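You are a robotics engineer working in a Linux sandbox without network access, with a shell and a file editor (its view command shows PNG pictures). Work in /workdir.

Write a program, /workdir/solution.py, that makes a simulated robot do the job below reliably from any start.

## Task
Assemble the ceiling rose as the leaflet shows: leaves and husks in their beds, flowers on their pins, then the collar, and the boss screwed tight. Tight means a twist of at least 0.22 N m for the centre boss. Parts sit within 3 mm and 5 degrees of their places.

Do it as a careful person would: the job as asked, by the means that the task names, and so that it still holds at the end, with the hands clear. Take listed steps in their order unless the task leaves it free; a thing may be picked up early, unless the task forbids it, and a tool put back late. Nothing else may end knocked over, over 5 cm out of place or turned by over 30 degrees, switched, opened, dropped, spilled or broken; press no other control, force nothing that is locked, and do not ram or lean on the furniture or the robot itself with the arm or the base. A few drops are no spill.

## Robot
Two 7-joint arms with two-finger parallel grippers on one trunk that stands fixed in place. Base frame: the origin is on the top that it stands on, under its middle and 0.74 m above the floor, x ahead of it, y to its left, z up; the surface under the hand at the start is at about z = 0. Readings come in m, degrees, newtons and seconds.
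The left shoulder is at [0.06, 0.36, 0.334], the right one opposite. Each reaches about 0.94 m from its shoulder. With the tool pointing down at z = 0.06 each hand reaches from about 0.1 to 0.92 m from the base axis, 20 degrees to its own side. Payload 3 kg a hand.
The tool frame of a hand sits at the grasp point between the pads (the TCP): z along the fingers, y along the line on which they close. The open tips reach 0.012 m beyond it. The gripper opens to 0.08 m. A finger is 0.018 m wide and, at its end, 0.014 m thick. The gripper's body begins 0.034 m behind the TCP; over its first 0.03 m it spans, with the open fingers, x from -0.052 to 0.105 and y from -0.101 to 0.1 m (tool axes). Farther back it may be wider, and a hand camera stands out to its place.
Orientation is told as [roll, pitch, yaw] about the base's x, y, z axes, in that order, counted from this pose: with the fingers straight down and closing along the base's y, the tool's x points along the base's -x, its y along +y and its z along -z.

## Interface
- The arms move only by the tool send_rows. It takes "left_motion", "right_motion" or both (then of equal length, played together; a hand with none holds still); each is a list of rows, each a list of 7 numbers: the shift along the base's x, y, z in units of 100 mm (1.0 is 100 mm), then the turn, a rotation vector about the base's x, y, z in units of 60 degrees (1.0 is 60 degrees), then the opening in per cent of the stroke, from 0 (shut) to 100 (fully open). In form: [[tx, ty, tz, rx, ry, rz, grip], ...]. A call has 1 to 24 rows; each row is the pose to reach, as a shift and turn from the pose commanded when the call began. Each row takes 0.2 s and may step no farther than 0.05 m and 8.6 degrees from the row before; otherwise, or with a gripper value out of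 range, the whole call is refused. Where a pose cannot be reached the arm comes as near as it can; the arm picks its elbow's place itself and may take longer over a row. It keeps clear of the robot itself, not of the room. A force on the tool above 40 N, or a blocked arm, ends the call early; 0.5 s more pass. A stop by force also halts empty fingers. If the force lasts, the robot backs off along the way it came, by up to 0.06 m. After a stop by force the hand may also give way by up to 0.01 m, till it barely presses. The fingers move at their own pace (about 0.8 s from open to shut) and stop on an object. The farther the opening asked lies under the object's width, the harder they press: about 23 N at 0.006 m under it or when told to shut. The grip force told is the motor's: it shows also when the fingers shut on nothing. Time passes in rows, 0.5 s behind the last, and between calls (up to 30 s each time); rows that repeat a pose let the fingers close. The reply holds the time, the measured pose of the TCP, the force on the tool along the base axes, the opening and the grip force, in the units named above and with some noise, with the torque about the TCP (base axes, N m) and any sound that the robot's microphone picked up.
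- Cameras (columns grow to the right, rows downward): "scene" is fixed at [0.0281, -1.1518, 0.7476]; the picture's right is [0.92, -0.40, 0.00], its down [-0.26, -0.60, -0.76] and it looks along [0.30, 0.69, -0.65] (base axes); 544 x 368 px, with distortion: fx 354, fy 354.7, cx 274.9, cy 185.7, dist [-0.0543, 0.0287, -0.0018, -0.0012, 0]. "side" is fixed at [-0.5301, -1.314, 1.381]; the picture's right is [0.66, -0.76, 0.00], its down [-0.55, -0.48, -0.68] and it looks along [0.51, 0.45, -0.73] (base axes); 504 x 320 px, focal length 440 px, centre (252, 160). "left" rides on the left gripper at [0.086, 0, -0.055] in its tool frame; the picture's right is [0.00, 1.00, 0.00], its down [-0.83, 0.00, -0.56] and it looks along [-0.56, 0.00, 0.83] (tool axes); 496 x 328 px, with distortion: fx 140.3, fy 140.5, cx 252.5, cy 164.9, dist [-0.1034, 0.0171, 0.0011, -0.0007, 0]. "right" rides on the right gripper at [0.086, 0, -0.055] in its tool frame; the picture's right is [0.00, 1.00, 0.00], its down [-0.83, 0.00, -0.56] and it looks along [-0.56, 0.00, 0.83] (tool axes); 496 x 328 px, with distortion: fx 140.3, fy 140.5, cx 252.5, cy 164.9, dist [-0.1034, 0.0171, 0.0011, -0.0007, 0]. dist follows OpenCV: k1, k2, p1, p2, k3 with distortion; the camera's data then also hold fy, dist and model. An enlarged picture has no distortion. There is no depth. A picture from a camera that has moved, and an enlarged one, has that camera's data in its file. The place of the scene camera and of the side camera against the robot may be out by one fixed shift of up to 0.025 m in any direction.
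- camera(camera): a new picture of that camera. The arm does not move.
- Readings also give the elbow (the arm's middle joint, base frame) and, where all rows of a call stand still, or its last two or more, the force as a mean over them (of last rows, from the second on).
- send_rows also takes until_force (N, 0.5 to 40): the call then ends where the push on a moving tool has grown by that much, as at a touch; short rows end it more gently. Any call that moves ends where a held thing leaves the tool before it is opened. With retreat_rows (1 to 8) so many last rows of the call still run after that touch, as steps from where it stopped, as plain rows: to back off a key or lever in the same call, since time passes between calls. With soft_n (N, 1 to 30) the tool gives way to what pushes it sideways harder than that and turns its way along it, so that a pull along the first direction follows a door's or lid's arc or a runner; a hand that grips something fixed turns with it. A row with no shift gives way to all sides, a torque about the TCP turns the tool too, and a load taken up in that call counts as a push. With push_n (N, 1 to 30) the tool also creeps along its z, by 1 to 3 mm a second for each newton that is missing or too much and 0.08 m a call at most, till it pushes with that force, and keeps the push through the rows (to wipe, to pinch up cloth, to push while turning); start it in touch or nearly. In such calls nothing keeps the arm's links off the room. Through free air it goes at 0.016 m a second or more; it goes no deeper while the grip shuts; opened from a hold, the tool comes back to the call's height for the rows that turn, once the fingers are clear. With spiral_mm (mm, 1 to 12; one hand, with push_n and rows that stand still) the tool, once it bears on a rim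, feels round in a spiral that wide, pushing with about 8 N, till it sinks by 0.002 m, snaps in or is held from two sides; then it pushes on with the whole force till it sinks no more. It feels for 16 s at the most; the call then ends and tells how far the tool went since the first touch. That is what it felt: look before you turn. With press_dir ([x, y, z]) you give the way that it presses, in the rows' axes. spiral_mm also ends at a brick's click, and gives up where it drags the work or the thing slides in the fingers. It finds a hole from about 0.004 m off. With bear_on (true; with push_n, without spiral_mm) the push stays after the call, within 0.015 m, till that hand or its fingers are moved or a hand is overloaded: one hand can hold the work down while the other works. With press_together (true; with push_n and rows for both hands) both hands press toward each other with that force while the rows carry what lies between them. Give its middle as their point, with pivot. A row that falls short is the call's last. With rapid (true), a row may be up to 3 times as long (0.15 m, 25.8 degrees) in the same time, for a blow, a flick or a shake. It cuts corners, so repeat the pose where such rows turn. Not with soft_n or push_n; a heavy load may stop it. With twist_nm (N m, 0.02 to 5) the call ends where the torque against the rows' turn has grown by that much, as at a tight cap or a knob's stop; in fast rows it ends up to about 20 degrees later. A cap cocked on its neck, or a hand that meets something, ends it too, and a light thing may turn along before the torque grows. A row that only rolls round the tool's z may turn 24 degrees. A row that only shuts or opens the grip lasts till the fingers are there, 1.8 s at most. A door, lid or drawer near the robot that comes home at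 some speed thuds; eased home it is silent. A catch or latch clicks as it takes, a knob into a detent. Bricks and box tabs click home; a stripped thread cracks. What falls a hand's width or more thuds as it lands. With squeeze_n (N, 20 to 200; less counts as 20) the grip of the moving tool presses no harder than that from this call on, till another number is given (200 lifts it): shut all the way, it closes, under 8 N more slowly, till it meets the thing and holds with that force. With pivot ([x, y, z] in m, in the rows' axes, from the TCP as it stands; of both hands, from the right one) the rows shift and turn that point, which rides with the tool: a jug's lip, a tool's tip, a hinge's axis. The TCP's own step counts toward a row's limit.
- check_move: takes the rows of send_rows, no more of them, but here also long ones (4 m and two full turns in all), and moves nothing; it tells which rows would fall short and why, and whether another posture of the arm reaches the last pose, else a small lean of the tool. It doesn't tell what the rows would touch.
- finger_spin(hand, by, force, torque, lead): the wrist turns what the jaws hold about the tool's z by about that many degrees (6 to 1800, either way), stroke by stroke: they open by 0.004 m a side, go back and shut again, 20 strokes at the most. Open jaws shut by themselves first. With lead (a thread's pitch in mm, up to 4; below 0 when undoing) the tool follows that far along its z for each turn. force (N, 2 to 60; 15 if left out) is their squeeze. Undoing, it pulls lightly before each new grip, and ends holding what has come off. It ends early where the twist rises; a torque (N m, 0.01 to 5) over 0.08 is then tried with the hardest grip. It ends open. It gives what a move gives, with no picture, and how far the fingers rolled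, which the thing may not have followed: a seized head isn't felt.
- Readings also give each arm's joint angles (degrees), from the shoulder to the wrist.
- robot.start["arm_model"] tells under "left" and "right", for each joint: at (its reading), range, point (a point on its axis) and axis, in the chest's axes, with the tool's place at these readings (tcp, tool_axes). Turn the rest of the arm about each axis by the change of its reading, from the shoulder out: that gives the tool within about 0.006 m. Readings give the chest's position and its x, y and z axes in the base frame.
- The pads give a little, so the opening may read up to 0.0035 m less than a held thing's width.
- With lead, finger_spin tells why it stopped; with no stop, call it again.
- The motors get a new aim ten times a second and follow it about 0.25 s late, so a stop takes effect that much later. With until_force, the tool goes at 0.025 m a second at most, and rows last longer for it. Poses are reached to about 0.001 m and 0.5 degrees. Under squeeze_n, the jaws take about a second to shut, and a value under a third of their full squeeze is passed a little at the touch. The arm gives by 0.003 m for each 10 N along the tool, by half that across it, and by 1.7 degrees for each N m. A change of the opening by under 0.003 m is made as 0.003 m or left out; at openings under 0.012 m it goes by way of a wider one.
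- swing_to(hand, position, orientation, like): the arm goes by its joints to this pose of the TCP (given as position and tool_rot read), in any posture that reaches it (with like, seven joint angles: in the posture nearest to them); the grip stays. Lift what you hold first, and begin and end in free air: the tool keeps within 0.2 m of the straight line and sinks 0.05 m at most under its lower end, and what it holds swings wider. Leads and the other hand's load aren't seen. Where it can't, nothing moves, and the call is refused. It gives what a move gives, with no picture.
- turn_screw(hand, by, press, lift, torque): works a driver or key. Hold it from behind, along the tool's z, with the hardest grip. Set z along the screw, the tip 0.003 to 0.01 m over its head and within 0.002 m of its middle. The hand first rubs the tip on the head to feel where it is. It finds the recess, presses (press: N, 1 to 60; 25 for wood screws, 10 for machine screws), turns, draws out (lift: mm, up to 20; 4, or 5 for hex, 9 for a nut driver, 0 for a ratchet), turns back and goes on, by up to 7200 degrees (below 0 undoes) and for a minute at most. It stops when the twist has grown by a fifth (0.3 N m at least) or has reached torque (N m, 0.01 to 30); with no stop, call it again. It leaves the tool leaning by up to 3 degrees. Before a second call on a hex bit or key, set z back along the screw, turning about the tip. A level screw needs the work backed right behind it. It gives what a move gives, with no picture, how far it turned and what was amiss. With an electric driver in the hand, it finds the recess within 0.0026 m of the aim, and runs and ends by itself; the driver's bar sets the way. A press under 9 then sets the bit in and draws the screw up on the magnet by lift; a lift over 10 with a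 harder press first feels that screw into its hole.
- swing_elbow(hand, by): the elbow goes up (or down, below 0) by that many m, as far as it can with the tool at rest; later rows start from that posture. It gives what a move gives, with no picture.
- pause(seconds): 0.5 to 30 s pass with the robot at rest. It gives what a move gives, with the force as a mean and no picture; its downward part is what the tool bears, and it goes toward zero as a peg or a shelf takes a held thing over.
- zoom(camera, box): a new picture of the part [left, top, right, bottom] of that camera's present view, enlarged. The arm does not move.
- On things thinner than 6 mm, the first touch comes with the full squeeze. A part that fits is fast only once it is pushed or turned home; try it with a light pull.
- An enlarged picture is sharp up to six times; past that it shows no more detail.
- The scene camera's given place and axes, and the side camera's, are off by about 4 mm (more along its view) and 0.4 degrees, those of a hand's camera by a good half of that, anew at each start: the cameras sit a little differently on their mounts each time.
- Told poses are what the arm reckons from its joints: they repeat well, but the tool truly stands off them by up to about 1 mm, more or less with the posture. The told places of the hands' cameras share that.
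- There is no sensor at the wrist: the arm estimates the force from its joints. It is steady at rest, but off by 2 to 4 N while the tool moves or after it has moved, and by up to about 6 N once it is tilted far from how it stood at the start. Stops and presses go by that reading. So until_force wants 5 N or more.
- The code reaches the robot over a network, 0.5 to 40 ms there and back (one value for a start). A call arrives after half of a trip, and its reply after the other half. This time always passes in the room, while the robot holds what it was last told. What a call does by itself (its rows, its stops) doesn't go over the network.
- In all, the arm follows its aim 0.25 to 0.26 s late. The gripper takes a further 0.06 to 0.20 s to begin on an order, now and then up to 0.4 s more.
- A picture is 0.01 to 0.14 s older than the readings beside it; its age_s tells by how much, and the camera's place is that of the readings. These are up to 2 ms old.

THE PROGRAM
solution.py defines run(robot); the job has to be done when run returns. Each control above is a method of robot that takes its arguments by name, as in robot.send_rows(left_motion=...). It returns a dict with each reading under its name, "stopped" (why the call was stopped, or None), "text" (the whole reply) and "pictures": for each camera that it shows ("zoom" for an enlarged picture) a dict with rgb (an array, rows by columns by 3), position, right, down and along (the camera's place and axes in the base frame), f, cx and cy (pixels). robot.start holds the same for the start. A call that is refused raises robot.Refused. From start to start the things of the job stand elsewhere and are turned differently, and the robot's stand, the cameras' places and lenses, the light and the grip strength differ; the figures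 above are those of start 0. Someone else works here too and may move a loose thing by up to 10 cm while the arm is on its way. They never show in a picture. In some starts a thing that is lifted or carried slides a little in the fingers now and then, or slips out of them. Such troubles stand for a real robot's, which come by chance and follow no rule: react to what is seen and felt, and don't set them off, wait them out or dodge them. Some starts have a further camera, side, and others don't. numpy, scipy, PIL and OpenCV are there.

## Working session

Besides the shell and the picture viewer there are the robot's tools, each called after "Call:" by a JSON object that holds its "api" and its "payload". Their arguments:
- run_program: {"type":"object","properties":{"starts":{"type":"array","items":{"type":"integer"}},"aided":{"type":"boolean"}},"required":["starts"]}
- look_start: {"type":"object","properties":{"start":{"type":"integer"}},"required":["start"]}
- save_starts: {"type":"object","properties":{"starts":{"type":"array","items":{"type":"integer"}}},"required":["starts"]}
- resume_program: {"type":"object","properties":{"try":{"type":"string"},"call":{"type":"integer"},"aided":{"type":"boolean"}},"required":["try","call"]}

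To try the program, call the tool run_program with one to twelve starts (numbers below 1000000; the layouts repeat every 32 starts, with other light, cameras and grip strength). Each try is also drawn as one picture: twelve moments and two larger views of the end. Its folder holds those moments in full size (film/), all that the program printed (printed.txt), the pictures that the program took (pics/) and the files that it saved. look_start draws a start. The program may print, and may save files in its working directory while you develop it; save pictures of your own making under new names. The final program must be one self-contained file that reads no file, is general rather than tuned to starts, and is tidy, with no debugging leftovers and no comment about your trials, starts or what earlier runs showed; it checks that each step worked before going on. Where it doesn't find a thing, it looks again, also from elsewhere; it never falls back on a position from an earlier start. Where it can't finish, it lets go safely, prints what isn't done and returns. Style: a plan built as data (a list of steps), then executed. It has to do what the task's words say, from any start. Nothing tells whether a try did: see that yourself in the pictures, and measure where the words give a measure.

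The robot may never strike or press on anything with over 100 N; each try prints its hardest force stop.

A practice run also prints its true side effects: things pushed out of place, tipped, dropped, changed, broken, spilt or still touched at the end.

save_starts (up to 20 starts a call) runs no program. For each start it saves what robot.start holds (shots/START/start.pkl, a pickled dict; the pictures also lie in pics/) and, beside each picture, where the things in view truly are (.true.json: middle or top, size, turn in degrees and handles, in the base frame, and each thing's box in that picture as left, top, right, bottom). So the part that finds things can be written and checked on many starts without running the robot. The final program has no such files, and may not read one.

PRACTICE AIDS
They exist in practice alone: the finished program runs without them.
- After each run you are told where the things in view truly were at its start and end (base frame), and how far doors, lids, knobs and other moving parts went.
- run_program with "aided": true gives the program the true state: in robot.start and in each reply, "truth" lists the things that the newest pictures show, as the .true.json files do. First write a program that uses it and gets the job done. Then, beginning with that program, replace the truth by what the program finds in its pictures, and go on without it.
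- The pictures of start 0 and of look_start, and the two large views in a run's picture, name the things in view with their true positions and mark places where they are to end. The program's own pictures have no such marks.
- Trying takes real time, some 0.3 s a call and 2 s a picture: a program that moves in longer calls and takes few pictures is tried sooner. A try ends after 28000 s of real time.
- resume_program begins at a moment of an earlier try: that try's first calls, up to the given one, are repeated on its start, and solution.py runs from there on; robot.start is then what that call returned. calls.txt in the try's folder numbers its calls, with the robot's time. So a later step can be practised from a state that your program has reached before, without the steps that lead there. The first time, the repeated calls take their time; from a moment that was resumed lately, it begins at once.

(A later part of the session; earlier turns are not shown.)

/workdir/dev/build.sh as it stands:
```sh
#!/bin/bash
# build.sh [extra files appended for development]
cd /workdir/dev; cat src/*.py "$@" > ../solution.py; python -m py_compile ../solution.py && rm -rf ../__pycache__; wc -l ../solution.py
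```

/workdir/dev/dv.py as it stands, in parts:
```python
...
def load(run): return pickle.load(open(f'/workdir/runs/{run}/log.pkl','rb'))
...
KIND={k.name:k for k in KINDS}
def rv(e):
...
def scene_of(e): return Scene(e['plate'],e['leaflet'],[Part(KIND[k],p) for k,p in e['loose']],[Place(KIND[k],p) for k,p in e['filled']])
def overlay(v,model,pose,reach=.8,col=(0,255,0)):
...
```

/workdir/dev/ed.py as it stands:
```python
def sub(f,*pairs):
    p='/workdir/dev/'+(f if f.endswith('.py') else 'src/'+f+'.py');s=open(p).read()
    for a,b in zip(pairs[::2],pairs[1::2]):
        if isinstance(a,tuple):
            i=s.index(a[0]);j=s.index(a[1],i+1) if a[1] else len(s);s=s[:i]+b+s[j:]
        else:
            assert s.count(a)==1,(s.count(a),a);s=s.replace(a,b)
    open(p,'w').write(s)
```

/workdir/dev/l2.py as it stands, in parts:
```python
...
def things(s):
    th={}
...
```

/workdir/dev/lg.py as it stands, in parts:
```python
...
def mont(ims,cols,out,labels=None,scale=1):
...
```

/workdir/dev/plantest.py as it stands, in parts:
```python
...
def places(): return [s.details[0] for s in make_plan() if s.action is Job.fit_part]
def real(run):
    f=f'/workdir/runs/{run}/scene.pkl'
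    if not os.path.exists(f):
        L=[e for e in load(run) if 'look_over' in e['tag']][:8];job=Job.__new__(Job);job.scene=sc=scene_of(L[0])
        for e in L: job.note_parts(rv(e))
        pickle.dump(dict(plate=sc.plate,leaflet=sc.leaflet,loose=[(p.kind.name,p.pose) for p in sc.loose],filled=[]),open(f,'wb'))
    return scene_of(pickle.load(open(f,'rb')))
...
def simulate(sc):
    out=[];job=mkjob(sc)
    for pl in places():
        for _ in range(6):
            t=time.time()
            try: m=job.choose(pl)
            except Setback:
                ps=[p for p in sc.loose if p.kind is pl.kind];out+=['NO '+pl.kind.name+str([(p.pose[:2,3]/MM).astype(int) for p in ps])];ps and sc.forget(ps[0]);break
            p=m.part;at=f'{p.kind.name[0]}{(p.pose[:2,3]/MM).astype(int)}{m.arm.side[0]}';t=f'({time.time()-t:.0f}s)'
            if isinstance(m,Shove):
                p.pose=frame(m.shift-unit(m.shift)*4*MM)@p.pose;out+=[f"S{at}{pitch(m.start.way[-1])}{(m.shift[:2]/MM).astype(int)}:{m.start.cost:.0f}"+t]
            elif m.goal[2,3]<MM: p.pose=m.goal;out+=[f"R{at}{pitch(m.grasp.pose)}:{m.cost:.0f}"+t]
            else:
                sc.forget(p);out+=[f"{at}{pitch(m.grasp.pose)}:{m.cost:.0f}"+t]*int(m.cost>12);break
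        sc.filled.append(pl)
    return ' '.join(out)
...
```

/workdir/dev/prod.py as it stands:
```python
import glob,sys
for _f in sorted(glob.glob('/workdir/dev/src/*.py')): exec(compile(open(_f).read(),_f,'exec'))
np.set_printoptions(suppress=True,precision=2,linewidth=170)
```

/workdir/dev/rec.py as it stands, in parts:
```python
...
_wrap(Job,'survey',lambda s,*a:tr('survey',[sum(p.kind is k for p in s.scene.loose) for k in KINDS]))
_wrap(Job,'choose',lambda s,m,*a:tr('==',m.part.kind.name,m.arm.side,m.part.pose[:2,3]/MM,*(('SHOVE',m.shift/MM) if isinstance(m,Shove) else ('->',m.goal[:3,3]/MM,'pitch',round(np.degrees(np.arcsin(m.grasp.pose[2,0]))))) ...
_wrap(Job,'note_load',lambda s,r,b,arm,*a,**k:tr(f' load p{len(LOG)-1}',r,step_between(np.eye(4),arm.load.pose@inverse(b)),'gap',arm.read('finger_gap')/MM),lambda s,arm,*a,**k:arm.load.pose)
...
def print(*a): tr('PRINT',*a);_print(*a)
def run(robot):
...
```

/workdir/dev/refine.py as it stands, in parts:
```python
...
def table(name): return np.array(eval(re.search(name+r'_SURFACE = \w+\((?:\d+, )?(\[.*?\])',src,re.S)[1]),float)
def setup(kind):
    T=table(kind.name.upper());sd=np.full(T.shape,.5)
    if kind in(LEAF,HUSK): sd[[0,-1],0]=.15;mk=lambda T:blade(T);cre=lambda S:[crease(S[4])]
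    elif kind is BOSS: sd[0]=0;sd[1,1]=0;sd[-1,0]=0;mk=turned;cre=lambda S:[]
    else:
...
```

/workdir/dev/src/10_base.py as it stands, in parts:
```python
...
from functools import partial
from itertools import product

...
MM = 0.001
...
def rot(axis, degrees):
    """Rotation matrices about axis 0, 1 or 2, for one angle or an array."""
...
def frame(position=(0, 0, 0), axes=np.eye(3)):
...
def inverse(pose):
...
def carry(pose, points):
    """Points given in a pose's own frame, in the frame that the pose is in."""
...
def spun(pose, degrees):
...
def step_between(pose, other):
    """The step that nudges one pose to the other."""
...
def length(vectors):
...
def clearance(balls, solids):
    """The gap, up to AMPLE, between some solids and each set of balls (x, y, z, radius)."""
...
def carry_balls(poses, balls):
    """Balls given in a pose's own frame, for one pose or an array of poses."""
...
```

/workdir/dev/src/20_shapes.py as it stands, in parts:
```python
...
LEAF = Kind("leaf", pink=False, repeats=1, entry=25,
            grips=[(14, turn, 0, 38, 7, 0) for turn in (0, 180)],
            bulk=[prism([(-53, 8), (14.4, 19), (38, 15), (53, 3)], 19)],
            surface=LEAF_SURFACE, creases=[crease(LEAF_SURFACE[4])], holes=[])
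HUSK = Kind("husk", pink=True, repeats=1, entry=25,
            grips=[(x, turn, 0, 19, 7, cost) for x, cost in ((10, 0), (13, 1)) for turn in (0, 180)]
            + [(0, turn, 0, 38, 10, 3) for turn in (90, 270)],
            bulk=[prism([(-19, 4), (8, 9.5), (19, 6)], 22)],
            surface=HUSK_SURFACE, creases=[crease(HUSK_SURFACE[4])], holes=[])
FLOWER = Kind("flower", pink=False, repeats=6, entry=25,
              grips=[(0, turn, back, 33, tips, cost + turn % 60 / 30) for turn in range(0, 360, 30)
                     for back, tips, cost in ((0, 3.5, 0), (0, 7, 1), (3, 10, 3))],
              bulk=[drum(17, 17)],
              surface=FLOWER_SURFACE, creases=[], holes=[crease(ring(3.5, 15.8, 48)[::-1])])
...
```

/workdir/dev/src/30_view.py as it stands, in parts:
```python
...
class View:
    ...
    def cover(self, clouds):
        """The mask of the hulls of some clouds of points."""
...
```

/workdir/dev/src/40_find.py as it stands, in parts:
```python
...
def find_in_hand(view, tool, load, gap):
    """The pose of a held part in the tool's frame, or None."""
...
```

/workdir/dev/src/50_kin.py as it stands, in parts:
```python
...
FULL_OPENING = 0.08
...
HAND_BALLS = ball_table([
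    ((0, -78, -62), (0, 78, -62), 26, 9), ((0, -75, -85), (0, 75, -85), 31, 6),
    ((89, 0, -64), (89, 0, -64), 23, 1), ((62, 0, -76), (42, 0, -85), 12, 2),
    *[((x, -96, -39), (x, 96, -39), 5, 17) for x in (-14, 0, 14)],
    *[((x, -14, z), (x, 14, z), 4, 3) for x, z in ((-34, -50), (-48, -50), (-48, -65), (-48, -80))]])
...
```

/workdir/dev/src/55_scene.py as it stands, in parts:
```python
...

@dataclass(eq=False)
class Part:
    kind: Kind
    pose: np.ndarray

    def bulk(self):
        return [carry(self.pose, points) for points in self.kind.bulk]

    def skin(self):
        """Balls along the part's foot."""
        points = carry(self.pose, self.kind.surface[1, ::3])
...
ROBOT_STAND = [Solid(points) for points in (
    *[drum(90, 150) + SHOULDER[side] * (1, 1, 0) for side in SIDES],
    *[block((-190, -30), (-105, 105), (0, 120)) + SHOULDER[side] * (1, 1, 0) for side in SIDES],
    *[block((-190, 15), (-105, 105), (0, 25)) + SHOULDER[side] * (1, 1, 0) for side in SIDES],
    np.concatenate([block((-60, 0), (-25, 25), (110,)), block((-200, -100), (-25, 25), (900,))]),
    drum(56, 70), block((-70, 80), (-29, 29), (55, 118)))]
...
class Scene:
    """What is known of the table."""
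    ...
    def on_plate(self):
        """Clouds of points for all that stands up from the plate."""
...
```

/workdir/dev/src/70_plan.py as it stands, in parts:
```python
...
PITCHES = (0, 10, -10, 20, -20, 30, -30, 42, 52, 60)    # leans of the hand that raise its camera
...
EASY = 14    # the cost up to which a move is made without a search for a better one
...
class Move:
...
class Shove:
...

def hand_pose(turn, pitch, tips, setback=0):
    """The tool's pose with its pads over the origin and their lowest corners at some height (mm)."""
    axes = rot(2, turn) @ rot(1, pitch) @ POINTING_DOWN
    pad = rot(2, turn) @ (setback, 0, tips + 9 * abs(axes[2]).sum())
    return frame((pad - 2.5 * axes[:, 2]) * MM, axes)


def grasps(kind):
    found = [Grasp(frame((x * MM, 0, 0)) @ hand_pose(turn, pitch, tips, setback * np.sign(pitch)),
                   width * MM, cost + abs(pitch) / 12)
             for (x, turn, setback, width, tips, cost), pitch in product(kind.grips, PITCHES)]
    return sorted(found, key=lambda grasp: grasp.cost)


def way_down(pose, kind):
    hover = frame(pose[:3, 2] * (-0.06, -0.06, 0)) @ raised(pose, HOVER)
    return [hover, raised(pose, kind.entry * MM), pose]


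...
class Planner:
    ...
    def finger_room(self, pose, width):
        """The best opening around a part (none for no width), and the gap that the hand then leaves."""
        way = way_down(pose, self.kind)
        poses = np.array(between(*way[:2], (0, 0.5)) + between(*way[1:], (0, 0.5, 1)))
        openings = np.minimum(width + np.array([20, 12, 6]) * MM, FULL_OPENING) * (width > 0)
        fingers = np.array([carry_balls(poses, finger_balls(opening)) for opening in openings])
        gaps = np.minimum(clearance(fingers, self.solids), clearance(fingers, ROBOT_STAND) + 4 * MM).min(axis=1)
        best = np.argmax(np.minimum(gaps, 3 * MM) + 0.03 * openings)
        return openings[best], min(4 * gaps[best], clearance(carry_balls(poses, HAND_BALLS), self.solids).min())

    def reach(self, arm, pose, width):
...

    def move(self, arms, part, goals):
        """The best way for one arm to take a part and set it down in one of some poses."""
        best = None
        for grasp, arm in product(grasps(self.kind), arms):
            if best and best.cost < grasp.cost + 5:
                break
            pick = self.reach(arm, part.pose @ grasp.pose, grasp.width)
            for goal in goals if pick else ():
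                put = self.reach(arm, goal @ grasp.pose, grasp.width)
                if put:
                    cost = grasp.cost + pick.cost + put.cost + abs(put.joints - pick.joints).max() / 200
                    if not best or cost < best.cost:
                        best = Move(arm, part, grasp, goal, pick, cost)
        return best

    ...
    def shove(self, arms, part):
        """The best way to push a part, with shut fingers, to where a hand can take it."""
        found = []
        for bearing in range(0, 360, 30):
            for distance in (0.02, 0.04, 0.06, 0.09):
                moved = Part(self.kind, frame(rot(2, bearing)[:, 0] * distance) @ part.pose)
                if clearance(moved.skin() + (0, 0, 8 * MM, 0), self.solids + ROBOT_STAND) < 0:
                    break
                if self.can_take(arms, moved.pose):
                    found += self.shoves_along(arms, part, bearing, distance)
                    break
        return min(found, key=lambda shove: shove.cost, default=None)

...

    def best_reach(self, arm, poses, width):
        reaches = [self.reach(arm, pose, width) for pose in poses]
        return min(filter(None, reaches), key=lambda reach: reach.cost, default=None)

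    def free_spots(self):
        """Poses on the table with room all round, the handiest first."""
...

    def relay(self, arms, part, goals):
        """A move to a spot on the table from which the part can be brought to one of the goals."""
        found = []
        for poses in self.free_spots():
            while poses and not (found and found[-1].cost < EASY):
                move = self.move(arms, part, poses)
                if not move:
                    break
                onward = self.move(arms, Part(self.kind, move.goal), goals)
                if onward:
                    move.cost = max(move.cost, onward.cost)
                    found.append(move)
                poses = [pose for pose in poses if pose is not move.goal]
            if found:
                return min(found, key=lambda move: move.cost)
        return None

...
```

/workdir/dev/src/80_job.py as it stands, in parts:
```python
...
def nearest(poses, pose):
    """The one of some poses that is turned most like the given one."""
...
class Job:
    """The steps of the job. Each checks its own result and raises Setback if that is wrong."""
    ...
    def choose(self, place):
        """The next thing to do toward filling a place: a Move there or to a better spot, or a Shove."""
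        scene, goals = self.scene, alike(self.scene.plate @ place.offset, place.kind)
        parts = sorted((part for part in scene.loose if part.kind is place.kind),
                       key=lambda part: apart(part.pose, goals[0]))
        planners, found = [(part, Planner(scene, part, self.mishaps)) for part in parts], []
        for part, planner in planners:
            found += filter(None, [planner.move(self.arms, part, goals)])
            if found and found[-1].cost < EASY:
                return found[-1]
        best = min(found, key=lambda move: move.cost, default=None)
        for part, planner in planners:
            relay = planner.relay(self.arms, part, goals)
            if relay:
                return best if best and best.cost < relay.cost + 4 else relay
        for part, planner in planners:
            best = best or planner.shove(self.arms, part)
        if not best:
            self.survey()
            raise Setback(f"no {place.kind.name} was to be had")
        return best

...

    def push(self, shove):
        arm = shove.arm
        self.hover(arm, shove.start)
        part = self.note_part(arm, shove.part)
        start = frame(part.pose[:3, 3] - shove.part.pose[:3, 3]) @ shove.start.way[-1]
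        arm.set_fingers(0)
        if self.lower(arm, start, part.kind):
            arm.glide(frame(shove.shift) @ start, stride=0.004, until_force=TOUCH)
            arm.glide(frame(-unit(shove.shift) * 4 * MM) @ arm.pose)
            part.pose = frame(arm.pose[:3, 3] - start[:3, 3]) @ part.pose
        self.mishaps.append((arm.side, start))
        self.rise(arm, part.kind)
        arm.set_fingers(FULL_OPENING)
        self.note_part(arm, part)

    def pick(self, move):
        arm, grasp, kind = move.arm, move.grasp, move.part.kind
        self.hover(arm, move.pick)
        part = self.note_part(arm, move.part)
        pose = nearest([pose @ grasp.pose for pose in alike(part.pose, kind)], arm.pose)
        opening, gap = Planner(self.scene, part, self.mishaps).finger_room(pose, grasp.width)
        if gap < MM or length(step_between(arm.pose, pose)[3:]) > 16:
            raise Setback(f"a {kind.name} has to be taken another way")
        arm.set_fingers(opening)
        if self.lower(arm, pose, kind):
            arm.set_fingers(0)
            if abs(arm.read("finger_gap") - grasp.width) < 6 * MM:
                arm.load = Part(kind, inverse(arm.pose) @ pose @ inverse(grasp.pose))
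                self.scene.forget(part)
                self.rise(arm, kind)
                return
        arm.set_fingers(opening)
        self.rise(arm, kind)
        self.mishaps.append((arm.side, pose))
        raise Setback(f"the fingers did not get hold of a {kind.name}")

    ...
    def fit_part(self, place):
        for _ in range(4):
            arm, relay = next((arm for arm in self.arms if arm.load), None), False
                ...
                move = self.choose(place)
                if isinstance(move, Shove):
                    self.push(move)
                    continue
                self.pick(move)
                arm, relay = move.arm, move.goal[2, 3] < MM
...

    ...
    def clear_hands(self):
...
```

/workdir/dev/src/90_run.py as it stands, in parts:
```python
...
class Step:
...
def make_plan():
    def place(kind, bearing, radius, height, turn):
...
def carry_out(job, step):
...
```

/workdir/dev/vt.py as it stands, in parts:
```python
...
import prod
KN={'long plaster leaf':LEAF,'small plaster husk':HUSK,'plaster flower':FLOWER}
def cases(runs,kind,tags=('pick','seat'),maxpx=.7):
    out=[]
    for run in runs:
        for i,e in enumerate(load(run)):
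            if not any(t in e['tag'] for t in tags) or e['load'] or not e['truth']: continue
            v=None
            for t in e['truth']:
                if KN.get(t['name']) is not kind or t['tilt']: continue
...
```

```bash
cd /workdir/dev; export OMP_NUM_THREADS=1; python - <<'E'
from ed import sub
sub('70_plan',('@dataclass\nclass Grasp','@dataclass\nclass Reach'),'''@dataclass
class Grasp:
    pose: np.ndarray       # of the tool, in the frame of the held part
    width: float
    cost: float
    onset: np.ndarray      # of the tool, in the part's frame before the fingers close
    span: float            # the least opening there


''',('@dataclass\nclass Shove','def hand_pose'),'',
('def grasps(kind)','def way_down'),'''def neat_grasps(kind):
    """Grasps that take a part as it lies."""
    for (x, turn, setback, width, tips, cost), pitch in product(kind.grips, PITCHES):
        pose = frame((x * MM, 0, 0)) @ hand_pose(turn, pitch, tips, setback * np.sign(pitch))
        yield Grasp(pose, width * MM, cost + abs(pitch) / 12, pose, width * MM)


def rough_grasps(kind):
    """Grasps for tight corners, in which the closing fingers shift and turn the part."""
    turns = range(-45, 46, 15) if kind.repeats == 1 else (-10, 0, 10)
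    for grasp, shift, turn in product(neat_grasps(kind), range(-24, 25, 6), turns):
        pivot = frame(grasp.pose[:3, 3])
        onset = spun(pivot, turn) @ inverse(pivot) @ grasp.pose @ frame((0, shift * MM, 0))
        foot = carry(inverse(onset), kind.surface[1])
        span = 2 * abs(foot[length(foot[:, ::2]) < 0.04, 1]).max()
        if span < FULL_OPENING - 6 * MM:
            yield Grasp(grasp.pose, grasp.width, grasp.cost + abs(shift) / 6 + abs(turn) / 10, onset, span)


''',
('    def move(self','    def best_reach'),'''    def move(self, arms, part, goals, grasps=None):
        """The best way for one arm to take a part and set it down in one of some poses."""
        best = None
        for grasp, arm in product(self.roomy(part, neat_grasps(self.kind)) if grasps is None else grasps, arms):
            if best and best.cost < grasp.cost + 5:
                break
            pick = self.reach(arm, part.pose @ grasp.onset, grasp.span)
            for goal in goals if pick else ():
                put = self.reach(arm, goal @ grasp.pose, grasp.width)
                if put:
                    cost = grasp.cost + pick.cost + put.cost + abs(put.joints - pick.joints).max() / 200
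                    if not best or cost < best.cost:
                        best = Move(arm, part, grasp, goal, pick, cost)
        return best

    def roomy(self, part, grasps):
        """Those grasps of a part that leave room for the hand, the handiest first."""
        grasps = sorted(grasps, key=lambda grasp: grasp.cost)
        hands = carry_balls([part.pose @ grasp.onset for grasp in grasps], HAND_BALLS)
        return [grasp for grasp, gap in zip(grasps, clearance(hands, self.solids + ROBOT_STAND)) if gap > 2 * MM]

''',
"def relay(self, arms, part, goals):","def relay(self, arms, part, goals, grasps):",
"        found = []\n        for poses in self.free_spots():","""        grasps = list(islice((grasp for grasp in self.roomy(part, grasps)
                              if any(self.reach(arm, part.pose @ grasp.onset, grasp.span) for arm in arms)), 20))
        found = []
        for poses in self.free_spots():""",
"move = self.move(arms, part, poses)","move = self.move(arms, part, poses, grasps)",
"        openings = np.minimum(width + np.array([20, 12, 6]) * MM, FULL_OPENING) * (width > 0)","        openings = np.minimum(width + np.array([20, 12, 6]) * MM, FULL_OPENING)",
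"around a part (none for no width),","around a part,")
sub('10_base','import product','import islice, product')
sub('80_job',("        for part, planner in planners:\n            relay","        if not best:"),'''        for grasps, (part, planner) in product((neat_grasps, rough_grasps), planners):
            relay = planner.relay(self.arms, part, goals, grasps(place.kind))
            if relay and not (best and best.cost < relay.cost + 4):
                best = relay
            if best and best.cost < EASY + 6:
                break
''',("    def push(self","    def pick("),"",
"a Move there or to a better spot, or a Shove.","a move there, or to a better spot on the table.",
"pose = nearest([pose @ grasp.pose for","pose = nearest([pose @ grasp.onset for",".finger_room(pose, grasp.width)",".finger_room(pose, grasp.span)",
"""                if isinstance(move, Shove):
                    self.push(move)
                    continue
""","")
sub('rec.py',"*(('SHOVE',m.shift/MM) if isinstance(m,Shove) else ('->',m.goal[:3,3]/MM,'pitch',round(np.degrees(np.arcsin(m.grasp.pose[2,0]))))),","'->',m.goal[:3,3]/MM,'pitch',round(np.degrees(np.arcsin(m.grasp.pose[2,0]))),'ROUGH'*(m.grasp.onset is not m.grasp.pose),")
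sub('plantest.py',("            if isinstance(m,Shove)","m.goal[2,3]<MM"),"            if ","""f"R{at}{pitch(m.grasp.pose)}:""","""f"R{at}{pitch(m.grasp.pose)}{step_between(m.grasp.pose,m.grasp.onset).round() if m.grasp.onset is not m.grasp.pose else ''}:""",
"def real(run):\n",'''KN={'long plaster leaf':LEAF,'small plaster husk':HUSK,'plaster flower':FLOWER}
def real(run):
    if run.isdigit():
        os.chdir('/workdir');from l2 import things
        T=things(int(run));sc=Scene();P=lambda t:frame((*t['centre'][:2],0),rot(2,t['yaw']))
        sc.plate=P([t for t in T if 'backplate' in t['name']][0]);sc.loose=[Part(KN[t['name']],P(t)) for t in T if t['name'] in KN]
        sc.leaflet=frame((.522,sc.plate[1,3]+.04,0));return sc
''')
E
(python plantest.py 014_start3 014_start7 8 & python plantest.py  014_start16 014_start31 25; wait)
```

```text
014_start3 [6, 6, 6, 1, 1] [182.  77.] l[243 363]l30:14(0s) f[  87 -234]l-20:14(2s) 7s
014_start16 [6, 6, 6, 1, 1] [202.   9.] h[ 299 -662]r42:13(1s) Rh[ 653 -480]r42[  0.   0.   0.  30.   0. -33.]:14(1s) 15s
014_start31 [6, 6, 6, 1, 1] [188.  15.] l[559 456]l-10:12(0s) Rl[171 500]l52:9(1s) h[472 -35]l42:12(0s) Rh[637 -72]r-30[  0.  -0.   0.  -7.   0. -13.]:12(1s) 13s
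014_start7 [6, 6, 6, 1, 1] [189.   0.] h[ 340 -792]r42:13(1s) Rh[ 521 -750]r0:10(4s) Rh[ 670 -615]r52[ 0. 18.  0.  0.  0.  0.]:15(2s) 26s
25 [5, 5, 5, 0, 0] [195.  40.] l[241 382]r30:14(0s) NO leaf[] Rh[ 99 -36]r42[  0. -18.   0.   0.   0.   0.]:15(4s) NO husk[] NO flower[] NO collar[] NO boss[] 9s
8 [5, 5, 5, 0, 0] [167.  40.] Rl[183 455]l52[  0.   0.   0.  24.   0. -18.]:14(3s) NO leaf[] Rh[140  17]r-20:6(1s) NO husk[] NO flower[] NO collar[] NO boss[] 8s
```

```bash
cd /workdir/dev; export OMP_NUM_THREADS=1; sed -i "s/out+=\['NO '+pl.kind.name+str(\[(p.pose\[:2,3\]\/MM).astype(int) for p in ps\])\]/out+=['NO '+pl.kind.name+str([(p.pose[:2,3]\/MM).astype(int) for p in ps])]*bool(ps)/" plantest.py
cat > exp9.py <<'E'
def _run(robot):
    job=Job(robot);bad=0
    for st in make_plan():
        st.tries=min(st.tries,4)
        if not carry_out(job,st): print('FAILED',st.title);bad+=1
        if bad>2: break
    job.clear_hands()
E
./build.sh rec.py exp9.py; (python plantest.py $(seq 0 31) > /tmp/pt.txt 2>&1 &)
```

```text
1606 ../solution.py
```

Call:
{"api": "run_program", "payload": {"starts": [7,16], "aided": true}}

```text
start 7: the program ran to its end; ended at 1244 s after 712 calls; force stops 0; side effects: none; picture: runs/015_start7/film.png
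truly, at the start (base frame, m): rose backplate middle [0.332, -0.335, 0.041], turned -90.0 degrees; long plaster leaf middle [0.305, -0.127, 0.01], turned 171.0 degrees; small plaster husk middle [0.308, -0.867, 0.011], turned 18.0 degrees; plaster flower middle [0.277, -0.775, 0.008], turned 84.0 degrees; long plaster leaf middle [0.21, -0.054, 0.01], turned -3.0 degrees; small plaster husk middle [0.343, -0.792, 0.011], turned -178.0 degrees; plaster flower middle [0.441, -0.725, 0.008], turned 40.0 degrees; long plaster leaf middle [0.446, 0.12, 0.01], turned -108.0 degrees; small plaster husk middle [0.674, -0.616, 0.011], turned 28.0 degrees; plaster flower middle [0.245, -0.555, 0.008], turned -133.0 degrees; long plaster leaf middle [0.408, -0.028, 0.01], turned 31.0 degrees; small plaster husk middle [0.449, -0.529, 0.011], turned 108.0 degrees; plaster flower middle [0.435, -0.601, 0.008], turned 66.0 degrees; long plaster leaf middle [0.237, 0.086, 0.01], turned -153.0 degrees; small plaster husk middle [0.598, -0.699, 0.011], turned -16.0 degrees; plaster flower middle [0.268, -0.636, 0.008], turned -99.0 degrees
truly, at the end (base frame, m): rose backplate middle [0.332, -0.335, 0.041], turned -90.0 degrees; long plaster leaf middle [0.402, -0.293, 0.032], turned 30.0 degrees; small plaster husk middle [0.412, -0.335, 0.033], turned 0.0 degrees; plaster flower middle [0.455, -0.335, 0.03], turned -88.0 degrees; long plaster leaf middle [0.332, -0.253, 0.032], turned 91.0 degrees; small plaster husk middle [0.293, -0.267, 0.033], turned 120.0 degrees; plaster flower middle [0.393, -0.441, 0.03], turned 90.0 degrees; long plaster leaf middle [0.403, -0.377, 0.032], turned -30.0 degrees; small plaster husk middle [0.674, -0.616, 0.011], turned 28.0 degrees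; plaster flower middle [0.393, -0.229, 0.03], turned -90.0 degrees; long plaster leaf middle [0.261, -0.294, 0.032], turned 150.0 degrees; small plaster husk middle [0.372, -0.266, 0.033], turned 59.0 degrees; plaster flower middle [0.209, -0.336, 0.03], turned -149.0 degrees; long plaster leaf middle [0.261, -0.376, 0.032], turned -150.0 degrees; small plaster husk middle [0.371, -0.403, 0.033], turned -60.0 degrees; plaster flower middle [0.271, -0.228, 0.03], turned 89.0 degrees
fit husk 3: the left arm finds no free way
fit husk 3: the left arm finds no free way
fit husk 3: the left arm finds no free way
fit husk 3: the left arm finds no free way
FAILED fit husk 3
fit flower 4: the fingers did not get hold of a flower
fit flower 4: a flower is not where it was
fit flower 6: the flower does not sit right
fit flower 6: the flower does not sit right
fit flower 6: the flower does not sit right
fit flower 6: the flower does not sit right
FAILED fit flower 6

start 16: the program ran to its end; ended at 984 s after 574 calls; force stops 0; side effects: none; picture: runs/015_start16/film.png
truly, at the start (base frame, m): rose backplate middle [0.322, -0.225, 0.041], turned -89.0 degrees; long plaster leaf middle [0.332, 0.256, 0.01], turned 20.0 degrees; small plaster husk middle [0.443, -0.453, 0.011], turned -180.0 degrees; plaster flower middle [0.299, -0.442, 0.008], turned 60.0 degrees; long plaster leaf middle [0.162, 0.011, 0.01], turned 4.0 degrees; small plaster husk middle [0.154, -0.543, 0.011], turned -97.0 degrees; plaster flower middle [0.369, -0.465, 0.008], turned 28.0 degrees; long plaster leaf middle [0.174, 0.079, 0.01], turned 13.0 degrees; small plaster husk middle [0.515, -0.705, 0.011], turned 92.0 degrees; plaster flower middle [0.55, -0.588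, 0.008], turned 78.0 degrees; long plaster leaf middle [0.302, 0.078, 0.01], turned 57.0 degrees; small plaster husk middle [0.458, -0.561, 0.011], turned 63.0 degrees; plaster flower middle [0.293, -0.722, 0.008], turned 179.0 degrees; long plaster leaf middle [0.441, 0.01, 0.01], turned 137.0 degrees; small plaster husk middle [0.655, -0.479, 0.011], turned -173.0 degrees; plaster flower middle [0.059, -0.527, 0.008], turned -36.0 degrees
truly, at the end (base frame, m): rose backplate middle [0.322, -0.225, 0.041], turned -89.0 degrees; long plaster leaf middle [0.332, 0.256, 0.01], turned 20.0 degrees; small plaster husk middle [0.4, -0.222, 0.033], turned 1.0 degrees; plaster flower middle [0.38, -0.117, 0.03], turned 150.0 degrees; long plaster leaf middle [0.32, -0.143, 0.032], turned 92.0 degrees; small plaster husk middle [0.28, -0.157, 0.033], turned 121.0 degrees; plaster flower middle [0.446, -0.222, 0.03], turned 92.0 degrees; long plaster leaf middle [0.249, -0.185, 0.032], turned 152.0 degrees; small plaster husk middle [0.285, -0.294, 0.033], turned -119.0 degrees; plaster flower middle [0.264, -0.332, 0.03], turned 151.0 degrees; long plaster leaf middle [0.391, -0.182, 0.032], turned 31.0 degrees; small plaster husk middle [0.36, -0.155, 0.033], turned 61.0 degrees; plaster flower middle [0.386, -0.329, 0.03], turned -89.0 degrees; long plaster leaf middle [0.394, -0.264, 0.032], turned -28.0 degrees; small plaster husk middle [0.363, -0.292, 0.033], turned -59.0 degrees; plaster flower middle [0.258, -0.119, 0.03], turned 151.0 degrees
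fit leaf 5: the left arm finds no free way
fit leaf 5: the left arm finds no free way
fit leaf 5: the left arm finds no free way
fit leaf 5: the left arm finds no free way
FAILED fit leaf 5
```

```bash
cat /tmp/pt.txt | cut -d']' -f3- | cut -c1-200 | cat -n | awk 'NF>2'
```

```text
     1	 l[ 497 -111]r30:15(3s) h[ 365 -605]r10:13(1s) h[ 677 -727]r42:13(0s) 11s
     2	 h[ 470 -914]r42:15(10s) 18s
     3	 Rl[166 465]l52:10(0s) 5s
     4	 l[246 364]r10:13(0s) h[ 195 -238]l30:12(1s) 4s
     5	 Rh[ 172 -755]r0:8(1s) 11s
     6	 l[255 490]l20:12(0s) Rl[ 98 533]l52:15(0s) 6s
     7	 Rl[184 250]r-10:4(1s) f[ 178 -343]l-30:14(1s) 6s
     8	 Rh[ 674 -616]r52:9(1s) 13s
     9	 Rl[183 455]l52[  0.   0.   0.  24.   0. -18.]:14(3s) Rh[140  17]r-20:6(1s) 8s
    11	 Rh[ 600 -775]r0:16(11s) h[ 400 -169]r30:16(12s) f[ 343 -816]r42:14(5s) 36s
    12	 l[366  42]l10:12(0s) h[ 521 -796]r42:12(1s) h[ 337 -944]r42:12(1s) 13s
    13	 Rh[56 60]l52[ 1.  6.  1. 12.  0. -9.]:15(3s) 10s
    15	 h[ 444 -794]r30:16(13s) f[ 138 -497]r42:14(2s) f[ 512 -805]r42:13(5s) 24s
    17	 Rh[ 655 -478]r0[  0. -24.   0.   0.   0.   0.]:9(1s) 9s
    19	 Rl[124  74]l30[  0.   0.   0.  15.   0. -26.]:8(2s) h[ 339 -681]r-10:13(1s) Rh[ 488 -290]l0:11(1s) Rh[ 517 -405]r52:13(0s) Rf[ 233 -710]r0:6(10s) 23s
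    20	 Rh[ 641 -357]r0:6(0s) 3s
    22	 Rf[ 163 -414]r60:17(2s) 5s
    23	 h[ 203 -398]r42:13(0s) 3s
    24	 f[ 136 -458]r52:19(1s) 4s
    25	 Rh[  64 -177]l42:9(2s) Rf[ 171 -361]l-30:17(1s) 7s
    26	 l[241 382]r30:14(0s) Rh[ 99 -36]r42[  0. -18.   0.   0.   0.   0.]:15(3s) 7s
    27	 Rl[228 357]r-20[  0.  -0.   0. -10.   0. -28.]:10(1s) Rh[ 141 -473]r52:10(1s) 4s
    28	 NO leaf[array([559, 258])] 4s
    30	 Rl[555  76]l-10[-3.  5.  1.  5. -0. 30.]:12(1s) Rh[ 492 -285]l-10:11(2s) f[ 433 -720]r42:14(5s) f[ 101 -463]r60:17(1s) 16s
    31	 Rl[211 303]r-20:6(0s) 4s
    32	 Rl[171 501]l52:10(0s) h[640 -72]l42:13(0s) 4s
```

```bash
cd /workdir/runs; ls -l --time-style=full-iso 014*/trace.txt 015*/trace.txt 015*/film.png | awk '{print $7,$9}'; cat 015_start7/trace.txt | grep -v "send_rows stopped in row" | cut -c1-150 | awk '/fit husk 3|REFUSED/{print;next} /==|SEATED|PRINT|False|spir|spin|felt|send_rows/' | head -120
```

```text
10:24:02.877142655 014_start1/trace.txt
10:23:58.062197402 014_start15/trace.txt
10:23:20.257071235 014_start16/trace.txt
10:23:38.513550197 014_start3/trace.txt
10:23:25.093406217 014_start31/trace.txt
10:23:40.779949302 014_start7/trace.txt
00:00:00.000000000 015_start16/film.png
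10:58:05.259313149 015_start16/trace.txt
00:00:00.000000000 015_start7/film.png
11:07:34.378302167 015_start7/trace.txt
110s #75 == leaf left [ 302.2 -126.4] -> [ 403.1 -294.2   21. ] pitch 0  cost 4.8
142s #98  SEATED leaf p27 [-1.1 -0.5  0.1]
142s #98 == leaf left [208.8 -54.3] -> [ 330.7 -253.    21. ] pitch 0  cost 3.9
174s #121  SEATED leaf p32 [-0.3 -0.   0.4]
174s #121 == leaf left [407.2 -28.2] -> [ 260.2 -294.    21. ] pitch 0  cost 4.1
208s #144  SEATED leaf p37 [0.5 0.  0. ]
208s #144 == leaf left [235.   85.9] -> [ 260.1 -375.4   21. ] pitch 10  cost 7.1
241s #167  SEATED leaf p42 [-0.4 -0.  -0.1]
241s #167 == leaf right [628.4 -33.2] -> [ 330.4 -416.5   21. ] pitch 30  cost 7.5
277s #188  lower False [ 0.4 -0.2  0.8] F [0.1 0.2 1.3]
282s #193  SEATED leaf p47 [0.  0.  1.1]
282s #193 == leaf right [444.5 120.4] -> [ 403.2 -376.    21. ] pitch 0  cost 4.6
312s #212  lower False [ 0.  -0.3  1.4] F [ 0.  -1.2  1.5]
318s #217  SEATED leaf p52 [-0.4 -0.1  0.2]
318s #217 == husk right [ 447.2 -529. ] -> [ 371.  -266.9   21. ] pitch 10  cost 7.4
344s #235  lower False [ 0.  -0.4  1.2] F [-1.  -0.1  1.2]
350s #240  SEATED husk p57 [ 0.5 -0.1 -0.7]
350s #240 == husk right [ 340.9 -791.3] -> [ 292.9 -266.2   21. ] pitch 42  cost 12.8
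386s #263  SEATED husk p62 [ 0.2 -0.3 -0.9]
386s #263 == husk right [ 520.8 -750.5] -> [400.  -95.3   0. ] pitch 0  cost 10.2
430s #285 == husk left [400.  -95.3] -> [ 252.4 -335.3   21. ] pitch 30  cost 10.0
482s #316 == husk left [400.  -94.5] -> [ 251.2 -334.4   21. ] pitch 10  cost 9.8
501s #327 REFUSED swing_to it found no way there; nothing moved [ 73.5  40.5   5.9  87.6 -17.6  51.4 -91.4]
501s #328 REFUSED swing_to it found no way there; nothing moved [ 72.6  30.3   6.6  98.6 -17.1  50.6 -91.3]
503s #330 REFUSED swing_to it found no way there; nothing moved [ 73.5  40.5   5.9  87.6 -17.6  51.4 -91.4]
503s #331 REFUSED swing_to it found no way there; nothing moved [ 72.6  30.3   6.6  98.6 -17.1  50.6 -91.3]
503s #331 PRINT fit husk 3: the left arm finds no free way
505s #333 REFUSED swing_to it found no way there; nothing moved [ 73.5  40.5   5.9  87.6 -17.6  51.4 -91.4]
505s #334 REFUSED swing_to it found no way there; nothing moved [ 72.6  30.3   6.6  98.6 -17.1  50.6 -91.3]
505s #334 PRINT fit husk 3: the left arm finds no free way
506s #336 REFUSED swing_to it found no way there; nothing moved [ 73.5  40.5   5.9  87.6 -17.6  51.4 -91.4]
506s #337 REFUSED swing_to it found no way there; nothing moved [ 72.6  30.3   6.6  98.6 -17.1  50.6 -91.3]
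506s #337 PRINT fit husk 3: the left arm finds no free way
507s #339 REFUSED swing_to it found no way there; nothing moved [ 73.5  40.5   5.9  87.6 -17.6  51.4 -91.4]
507s #340 REFUSED swing_to it found no way there; nothing moved [ 72.6  30.3   6.6  98.6 -17.1  50.6 -91.3]
507s #340 PRINT fit husk 3: the left arm finds no free way
507s #340 PRINT FAILED fit husk 3
524s #350 == husk left [400.  -94.5] -> [ 290.5 -402.9   21. ] pitch 20  cost 10.8
565s #373  SEATED husk p76 [ 0.2  0.1 -0.1]
565s #373 == husk right [ 597.1 -700.2] -> [ 370.  -403.8   21. ] pitch 0  cost 9.3
603s #394  lower False [0.2 0.3 1.2] F [0.7 0.2 0.9]
610s #399  SEATED husk p81 [-0.7  0.1 -0.4]
610s #399 == husk right [ 308.1 -866.4] -> [ 410.4 -334.5   21. ] pitch 10  cost 5.6
637s #417  lower False [0.  0.4 0.9] F [-0.2  0.9  0.9]
642s #422  SEATED husk p86 [ 0.4  0.5 -0.3]
642s #422 == flower right [ 243.4 -554.7] -> [ 393.7 -228.5   21. ] pitch -20  cost 6.3
673s #440  lower False [0.3 0.1 1.5] F [0.8 0.6 1.7]
679s #445  SEATED flower p91 [-0.9  0.1 -0.3]
679s #445 == flower right [ 266.5 -635.9] -> [ 269.4 -229.9   21. ] pitch 30  cost 6.9
716s #468  SEATED flower p96 [-0.2 -0.1 -0.7]
716s #468 == flower right [ 434.9 -600.8] -> [ 208.7 -334.1   21. ] pitch 42  cost 12.2
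750s #486  lower False [0.7 0.4 1.7] F [0.1 0.6 1.8]
755s #491  SEATED flower p101 [-0.1 -0.9  1.2]
755s #491 == flower right [ 139.2 -730.9] -> [ 268.8 -441.8   21. ] pitch 30  cost 7.2
769s #499  lower False [-0.4  0.1 11.7] F [-1.5 -1.3  1.7]
774s #501 PRINT fit flower 4: the fingers did not get hold of a flower
774s #501 == flower right [ 140.3 -730.8] -> [ 268.8 -441.8   21. ] pitch 30  cost 8.0
782s #507 PRINT fit flower 4: a flower is not where it was
782s #507 == flower right [ 191.4 -722.3] -> [ 268.8 -441.8   21. ] pitch 30  cost 7.6
809s #525  lower False [0.8 0.4 1.2] F [0.3 0.6 1.6]
815s #530  SEATED flower p109 [ 0.8 -0.   0.4]
815s #530 == flower right [ 441.5 -725.6] -> [ 392.8 -442.3   21. ] pitch 0  cost 3.9
841s #548  lower False [ 0.7 -0.3  1.4] F [-1.6  0.7  1.1]
846s #553  SEATED flower p114 [ 0.3  0.6 -0.4]
846s #553 == flower right [ 275.3 -774.7] -> [ 455.2 -335.    21. ] pitch 0  cost 4.1
876s #571  lower False [-0.2 -0.2  1.4] F [-0.5  0.6  0.7]
881s #576  SEATED flower p119 [-0.6 -4.  -1.1]
881s #576 PRINT fit flower 6: the flower does not sit right
881s #576 == flower right [ 456.2 -334.4] -> [ 454.6 -330.8   21. ] pitch 0  cost 3.3
903s #594  lower False [-0.  -0.1 18.9] F [-0.6  1.2  0.3]
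917s #600  SEATED flower p124 [-1.7 -4.3 -0.1]
917s #600 PRINT fit flower 6: the flower does not sit right
917s #600 == flower right [ 455.4 -334.2] -> [ 454.6 -329.7   21. ] pitch 0  cost 3.4
938s #618  lower False [-0.2 -0.2 19.1] F [0.  0.2 0.9]
950s #624  SEATED flower p129 [-1.3 -3.9 -0.1]
950s #624 PRINT fit flower 6: the flower does not sit right
950s #624 == flower right [ 455.5 -334. ] -> [ 454.5 -330.    21. ] pitch 0  cost 3.3
972s #642  lower False [-0.2 -0.  18.9] F [ 0.3 -0.5  1.2]
986s #648  SEATED flower p134 [-1.7 -4.   0.2]
986s #648 PRINT fit flower 6: the flower does not sit right
986s #648 PRINT FAILED fit flower 6
986s #648 == collar right [ 133.9 -567.6] -> [ 331.8 -333.7   41. ] pitch 30  cost 6.8
1019s #666  lower False [0.1 0.4 1.3] F [-1.1  0.8  0.4]
1024s #671  SEATED collar p139 [-0.2  0.3  0.3]
1024s #671 == boss right [ 515.9 -587.6] -> [ 331.7 -335.    75.5] pitch 20  cost 4.8
1051s #690  lower False [ 0.  -0.1  1.7] F [ 0.  -0.6  0.1]
1056s #695  SEATED boss p144 [ 0.7 -0.2  5.4]
1071s #705 finger_spin None ['fingers rolled: 1120.0', 'strokes: 7']
1142s #706 finger_spin None ['fingers rolled: 900.0', 'strokes: 6']
1208s #707 finger_spin the twist at the wrist rose to the torque asked for ['fingers rolled: 135.0', 'strokes: 3', 'stopped: the twist at the wrist ro
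```

```bash
cd /workdir/runs; cat 015_start7/trace.txt | awk '{n=substr($2,2)+0} (n>=285&&n<=316)||(n>=491&&n<=507)||(n>=553&&n<=600)||n>=690' | cut -c1-220; grep -E "REFUSED|PRINT|spin" 015_start16/trace.txt | cut -c1-150 | head -5; grep -E "spin" 015_start16/trace.txt | cut -c1-150
```

```text
430s #285 == husk left [400.  -95.3] -> [ 252.4 -335.3   21. ] pitch 30  cost 10.0
439s #289  part p65 [ 1.7  0.8 -0.1]
447s #294  lower True [ 0.3 -0.4  0. ] F [ 0.5 -0.8 -0.7]
448s #295  shut 17.5 43.8
455s #299  plate p66 [-0.6  1.3  0.  -0.1]
455s #300  load p67 True [-0.3  1.3  0.5 -0.3 -0.7  0.5] gap 17.5
462s #304  lower True [ 0.4 -0.4  2.2] F [-1.2  1.1  4. ]
462s #305  load p68 True [ 1.  -0.1 -0.1 -0.1 -2.4  0.2] gap 17.5
470s #309  load p69 True [-0.9  0.1  0.4 -0.5  0.1  0.8] gap 17.5
477s #313  lower True [-0.  -0.1  0.4] F [-0.3 -0.9  3. ]
482s #316 == husk left [400.  -94.5] -> [ 251.2 -334.4   21. ] pitch 10  cost 9.8
755s #491  plate p101 [ 0.  -0.3  0.  -0.6]
755s #491  SEATED flower p101 [-0.1 -0.9  1.2]
755s #491 == flower right [ 139.2 -730.9] -> [ 268.8 -441.8   21. ] pitch 30  cost 7.2
762s #494  part p102 [ 0.9 -0.6 -1.9]
767s #499 send_rows stopped in row 8 (right hand): the force on the tool changed by as much as was asked; the comma []
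769s #499  lower False [-0.4  0.1 11.7] F [-1.5 -1.3  1.7]
774s #501 PRINT fit flower 4: the fingers did not get hold of a flower
774s #501 == flower right [ 140.3 -730.8] -> [ 268.8 -441.8   21. ] pitch 30  cost 8.0
782s #507 PRINT fit flower 4: a flower is not where it was
782s #507 == flower right [ 191.4 -722.3] -> [ 268.8 -441.8   21. ] pitch 30  cost 7.6
846s #553  plate p114 [-0.2  0.  -0.   0. ]
846s #553  SEATED flower p114 [ 0.3  0.6 -0.4]
846s #553 == flower right [ 275.3 -774.7] -> [ 455.2 -335.    21. ] pitch 0  cost 4.1
852s #556  part p115 [-1.1 -0.3  1.8]
861s #561  lower True [ 0.1 -0.2  0.2] F [ 0.6  0.1 -0.5]
862s #562  shut 30.0 43.9
869s #566  plate p116 [ 0.  -0.3  0.   0.4]
869s #567  load p117 True [-0.9  0.4 -0.1 -0.2 -1.4 -7.8] gap 30.0
873s #571 send_rows stopped in row 12 (right hand): the force on the tool changed by as much as was asked; the comm []
876s #571  lower False [-0.2 -0.2  1.4] F [-0.5  0.6  0.7]
876s #572  load p118 True [ 0.1  0.2 -0.1 -0.1 -0.9  0.4] gap 30.0
881s #576  plate p119 [-0.4  0.9  0.   1.5]
881s #576  SEATED flower p119 [-0.6 -4.  -1.1]
881s #576 PRINT fit flower 6: the flower does not sit right
881s #576 == flower right [ 456.2 -334.4] -> [ 454.6 -330.8   21. ] pitch 0  cost 3.3
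883s #579  part p120 [0.2 0.2 0.1]
892s #584  lower True [-0.4  0.3 -0.6] F [ 2.2 -1.2  0.1]
893s #585  shut 30.0 44.1
897s #589  plate p121 [0.2 0.6 0.  0.4]
897s #590  load p122 True [ 1.3  0.4 -0.7 -0.  -0.5 -6.9] gap 30.0
902s #594 send_rows stopped in row 5 (right hand): the force on the tool changed by as much as was asked; the comma []
903s #594  lower False [-0.  -0.1 18.9] F [-0.6  1.2  0.3]
903s #595 send_rows stopped in row 1 (right hand): it sank and bears again, or is held from two sides; the commande ['the right tool went since the first touch: [0.0007, -0.0048, -0.0179]']
912s #596  load p123 True [ 0.1 -0.2 -0.8  0.  -0.4  0.6] gap 30.0
917s #600  plate p124 [-0.  -0.5  0.   0. ]
917s #600  SEATED flower p124 [-1.7 -4.3 -0.1]
917s #600 PRINT fit flower 6: the flower does not sit right
917s #600 == flower right [ 455.4 -334.2] -> [ 454.6 -329.7   21. ] pitch 0  cost 3.4
1048s #690 send_rows stopped in row 9 (right hand): the force on the tool changed by as much as was asked; the comma []
1051s #690  lower False [ 0.  -0.1  1.7] F [ 0.  -0.6  0.1]
1051s #691  load p143 True [-0.7  0.2  0.4  1.9  0.3 -5.1] gap 35.49999999999999
1056s #695  plate p144 [-0.2  0.1 -0.  -0.2]
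1056s #695  SEATED boss p144 [ 0.7 -0.2  5.4]
1071s #704  lower True [ 0.2 -0.3  0.3] F [-1.7 -0.1  0.5]
1071s #705 finger_spin None ['fingers rolled: 1120.0', 'strokes: 7']
1142s #706 finger_spin None ['fingers rolled: 900.0', 'strokes: 6']
1208s #707 finger_spin the twist at the wrist rose to the torque asked for ['fingers rolled: 135.0', 'strokes: 3', 'stopped: the twist at the wrist rose to the torque asked for']
1244s #712 cpu 73
248s #179 REFUSED swing_to it found no way there; nothing moved [ 71.6  34.    6.2  97.7 -15.9  52.6 -61.9]
250s #181 REFUSED swing_to it found no way there; nothing moved [ 71.6  34.    6.2  97.7 -15.9  52.6 -61.9]
250s #182 REFUSED swing_to it found no way there; nothing moved [ 71.6  34.    6.2  97.7 -15.9  52.6 -61.9]
250s #182 PRINT fit leaf 5: the left arm finds no free way
250s #183 REFUSED swing_to it found no way there; nothing moved [ 71.6  34.    6.2  97.7 -15.9  52.6 -61.9]
822s #568 finger_spin None ['fingers rolled: 1160.0', 'strokes: 7']
890s #569 finger_spin None ['fingers rolled: 900.0', 'strokes: 6']
953s #570 finger_spin the twist at the wrist rose to the torque asked for ['fingers rolled: 111.0', 'strokes: 3', 'stopped: the twist at the wrist ros
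```

```bash
cd /workdir/dev; export OMP_NUM_THREADS=1; cat > show.py <<'E'
# show.py RUN idx... : recorded pictures with the state after each drawn in
from dv import *
ims=[];lab=[]
for a in sys.argv[1:]:
    if '_' in a: run=a;L=load(a);continue
    i=int(a);e=L[i];v=rv(e);n=L[min(i+1,len(L)-1)]
    if e['tag'].startswith('note_load'):
        ld=Part(KIND[e['load'][0]],e['load'][1]);p=find_in_hand(v,e['tool'],ld,e['gap'])
        overlay(v,partial(part_edges,ld.kind),e['tool']@(ld.pose if p is None else p))
    elif e['tag'].startswith('seat'):
        v.hidden|=v.cover(scene_of(e).on_plate());overlay(v,plate_edges,n['plate'])
    ims.append(v.rgb);lab.append(f"{run}:{i} {e['tag']} #{e['n']}")
mont(ims,3,'a',lab)
E
python show.py 015_start7 66 67 68 102 103 104 116 119 121
```

```text
(no output)
```

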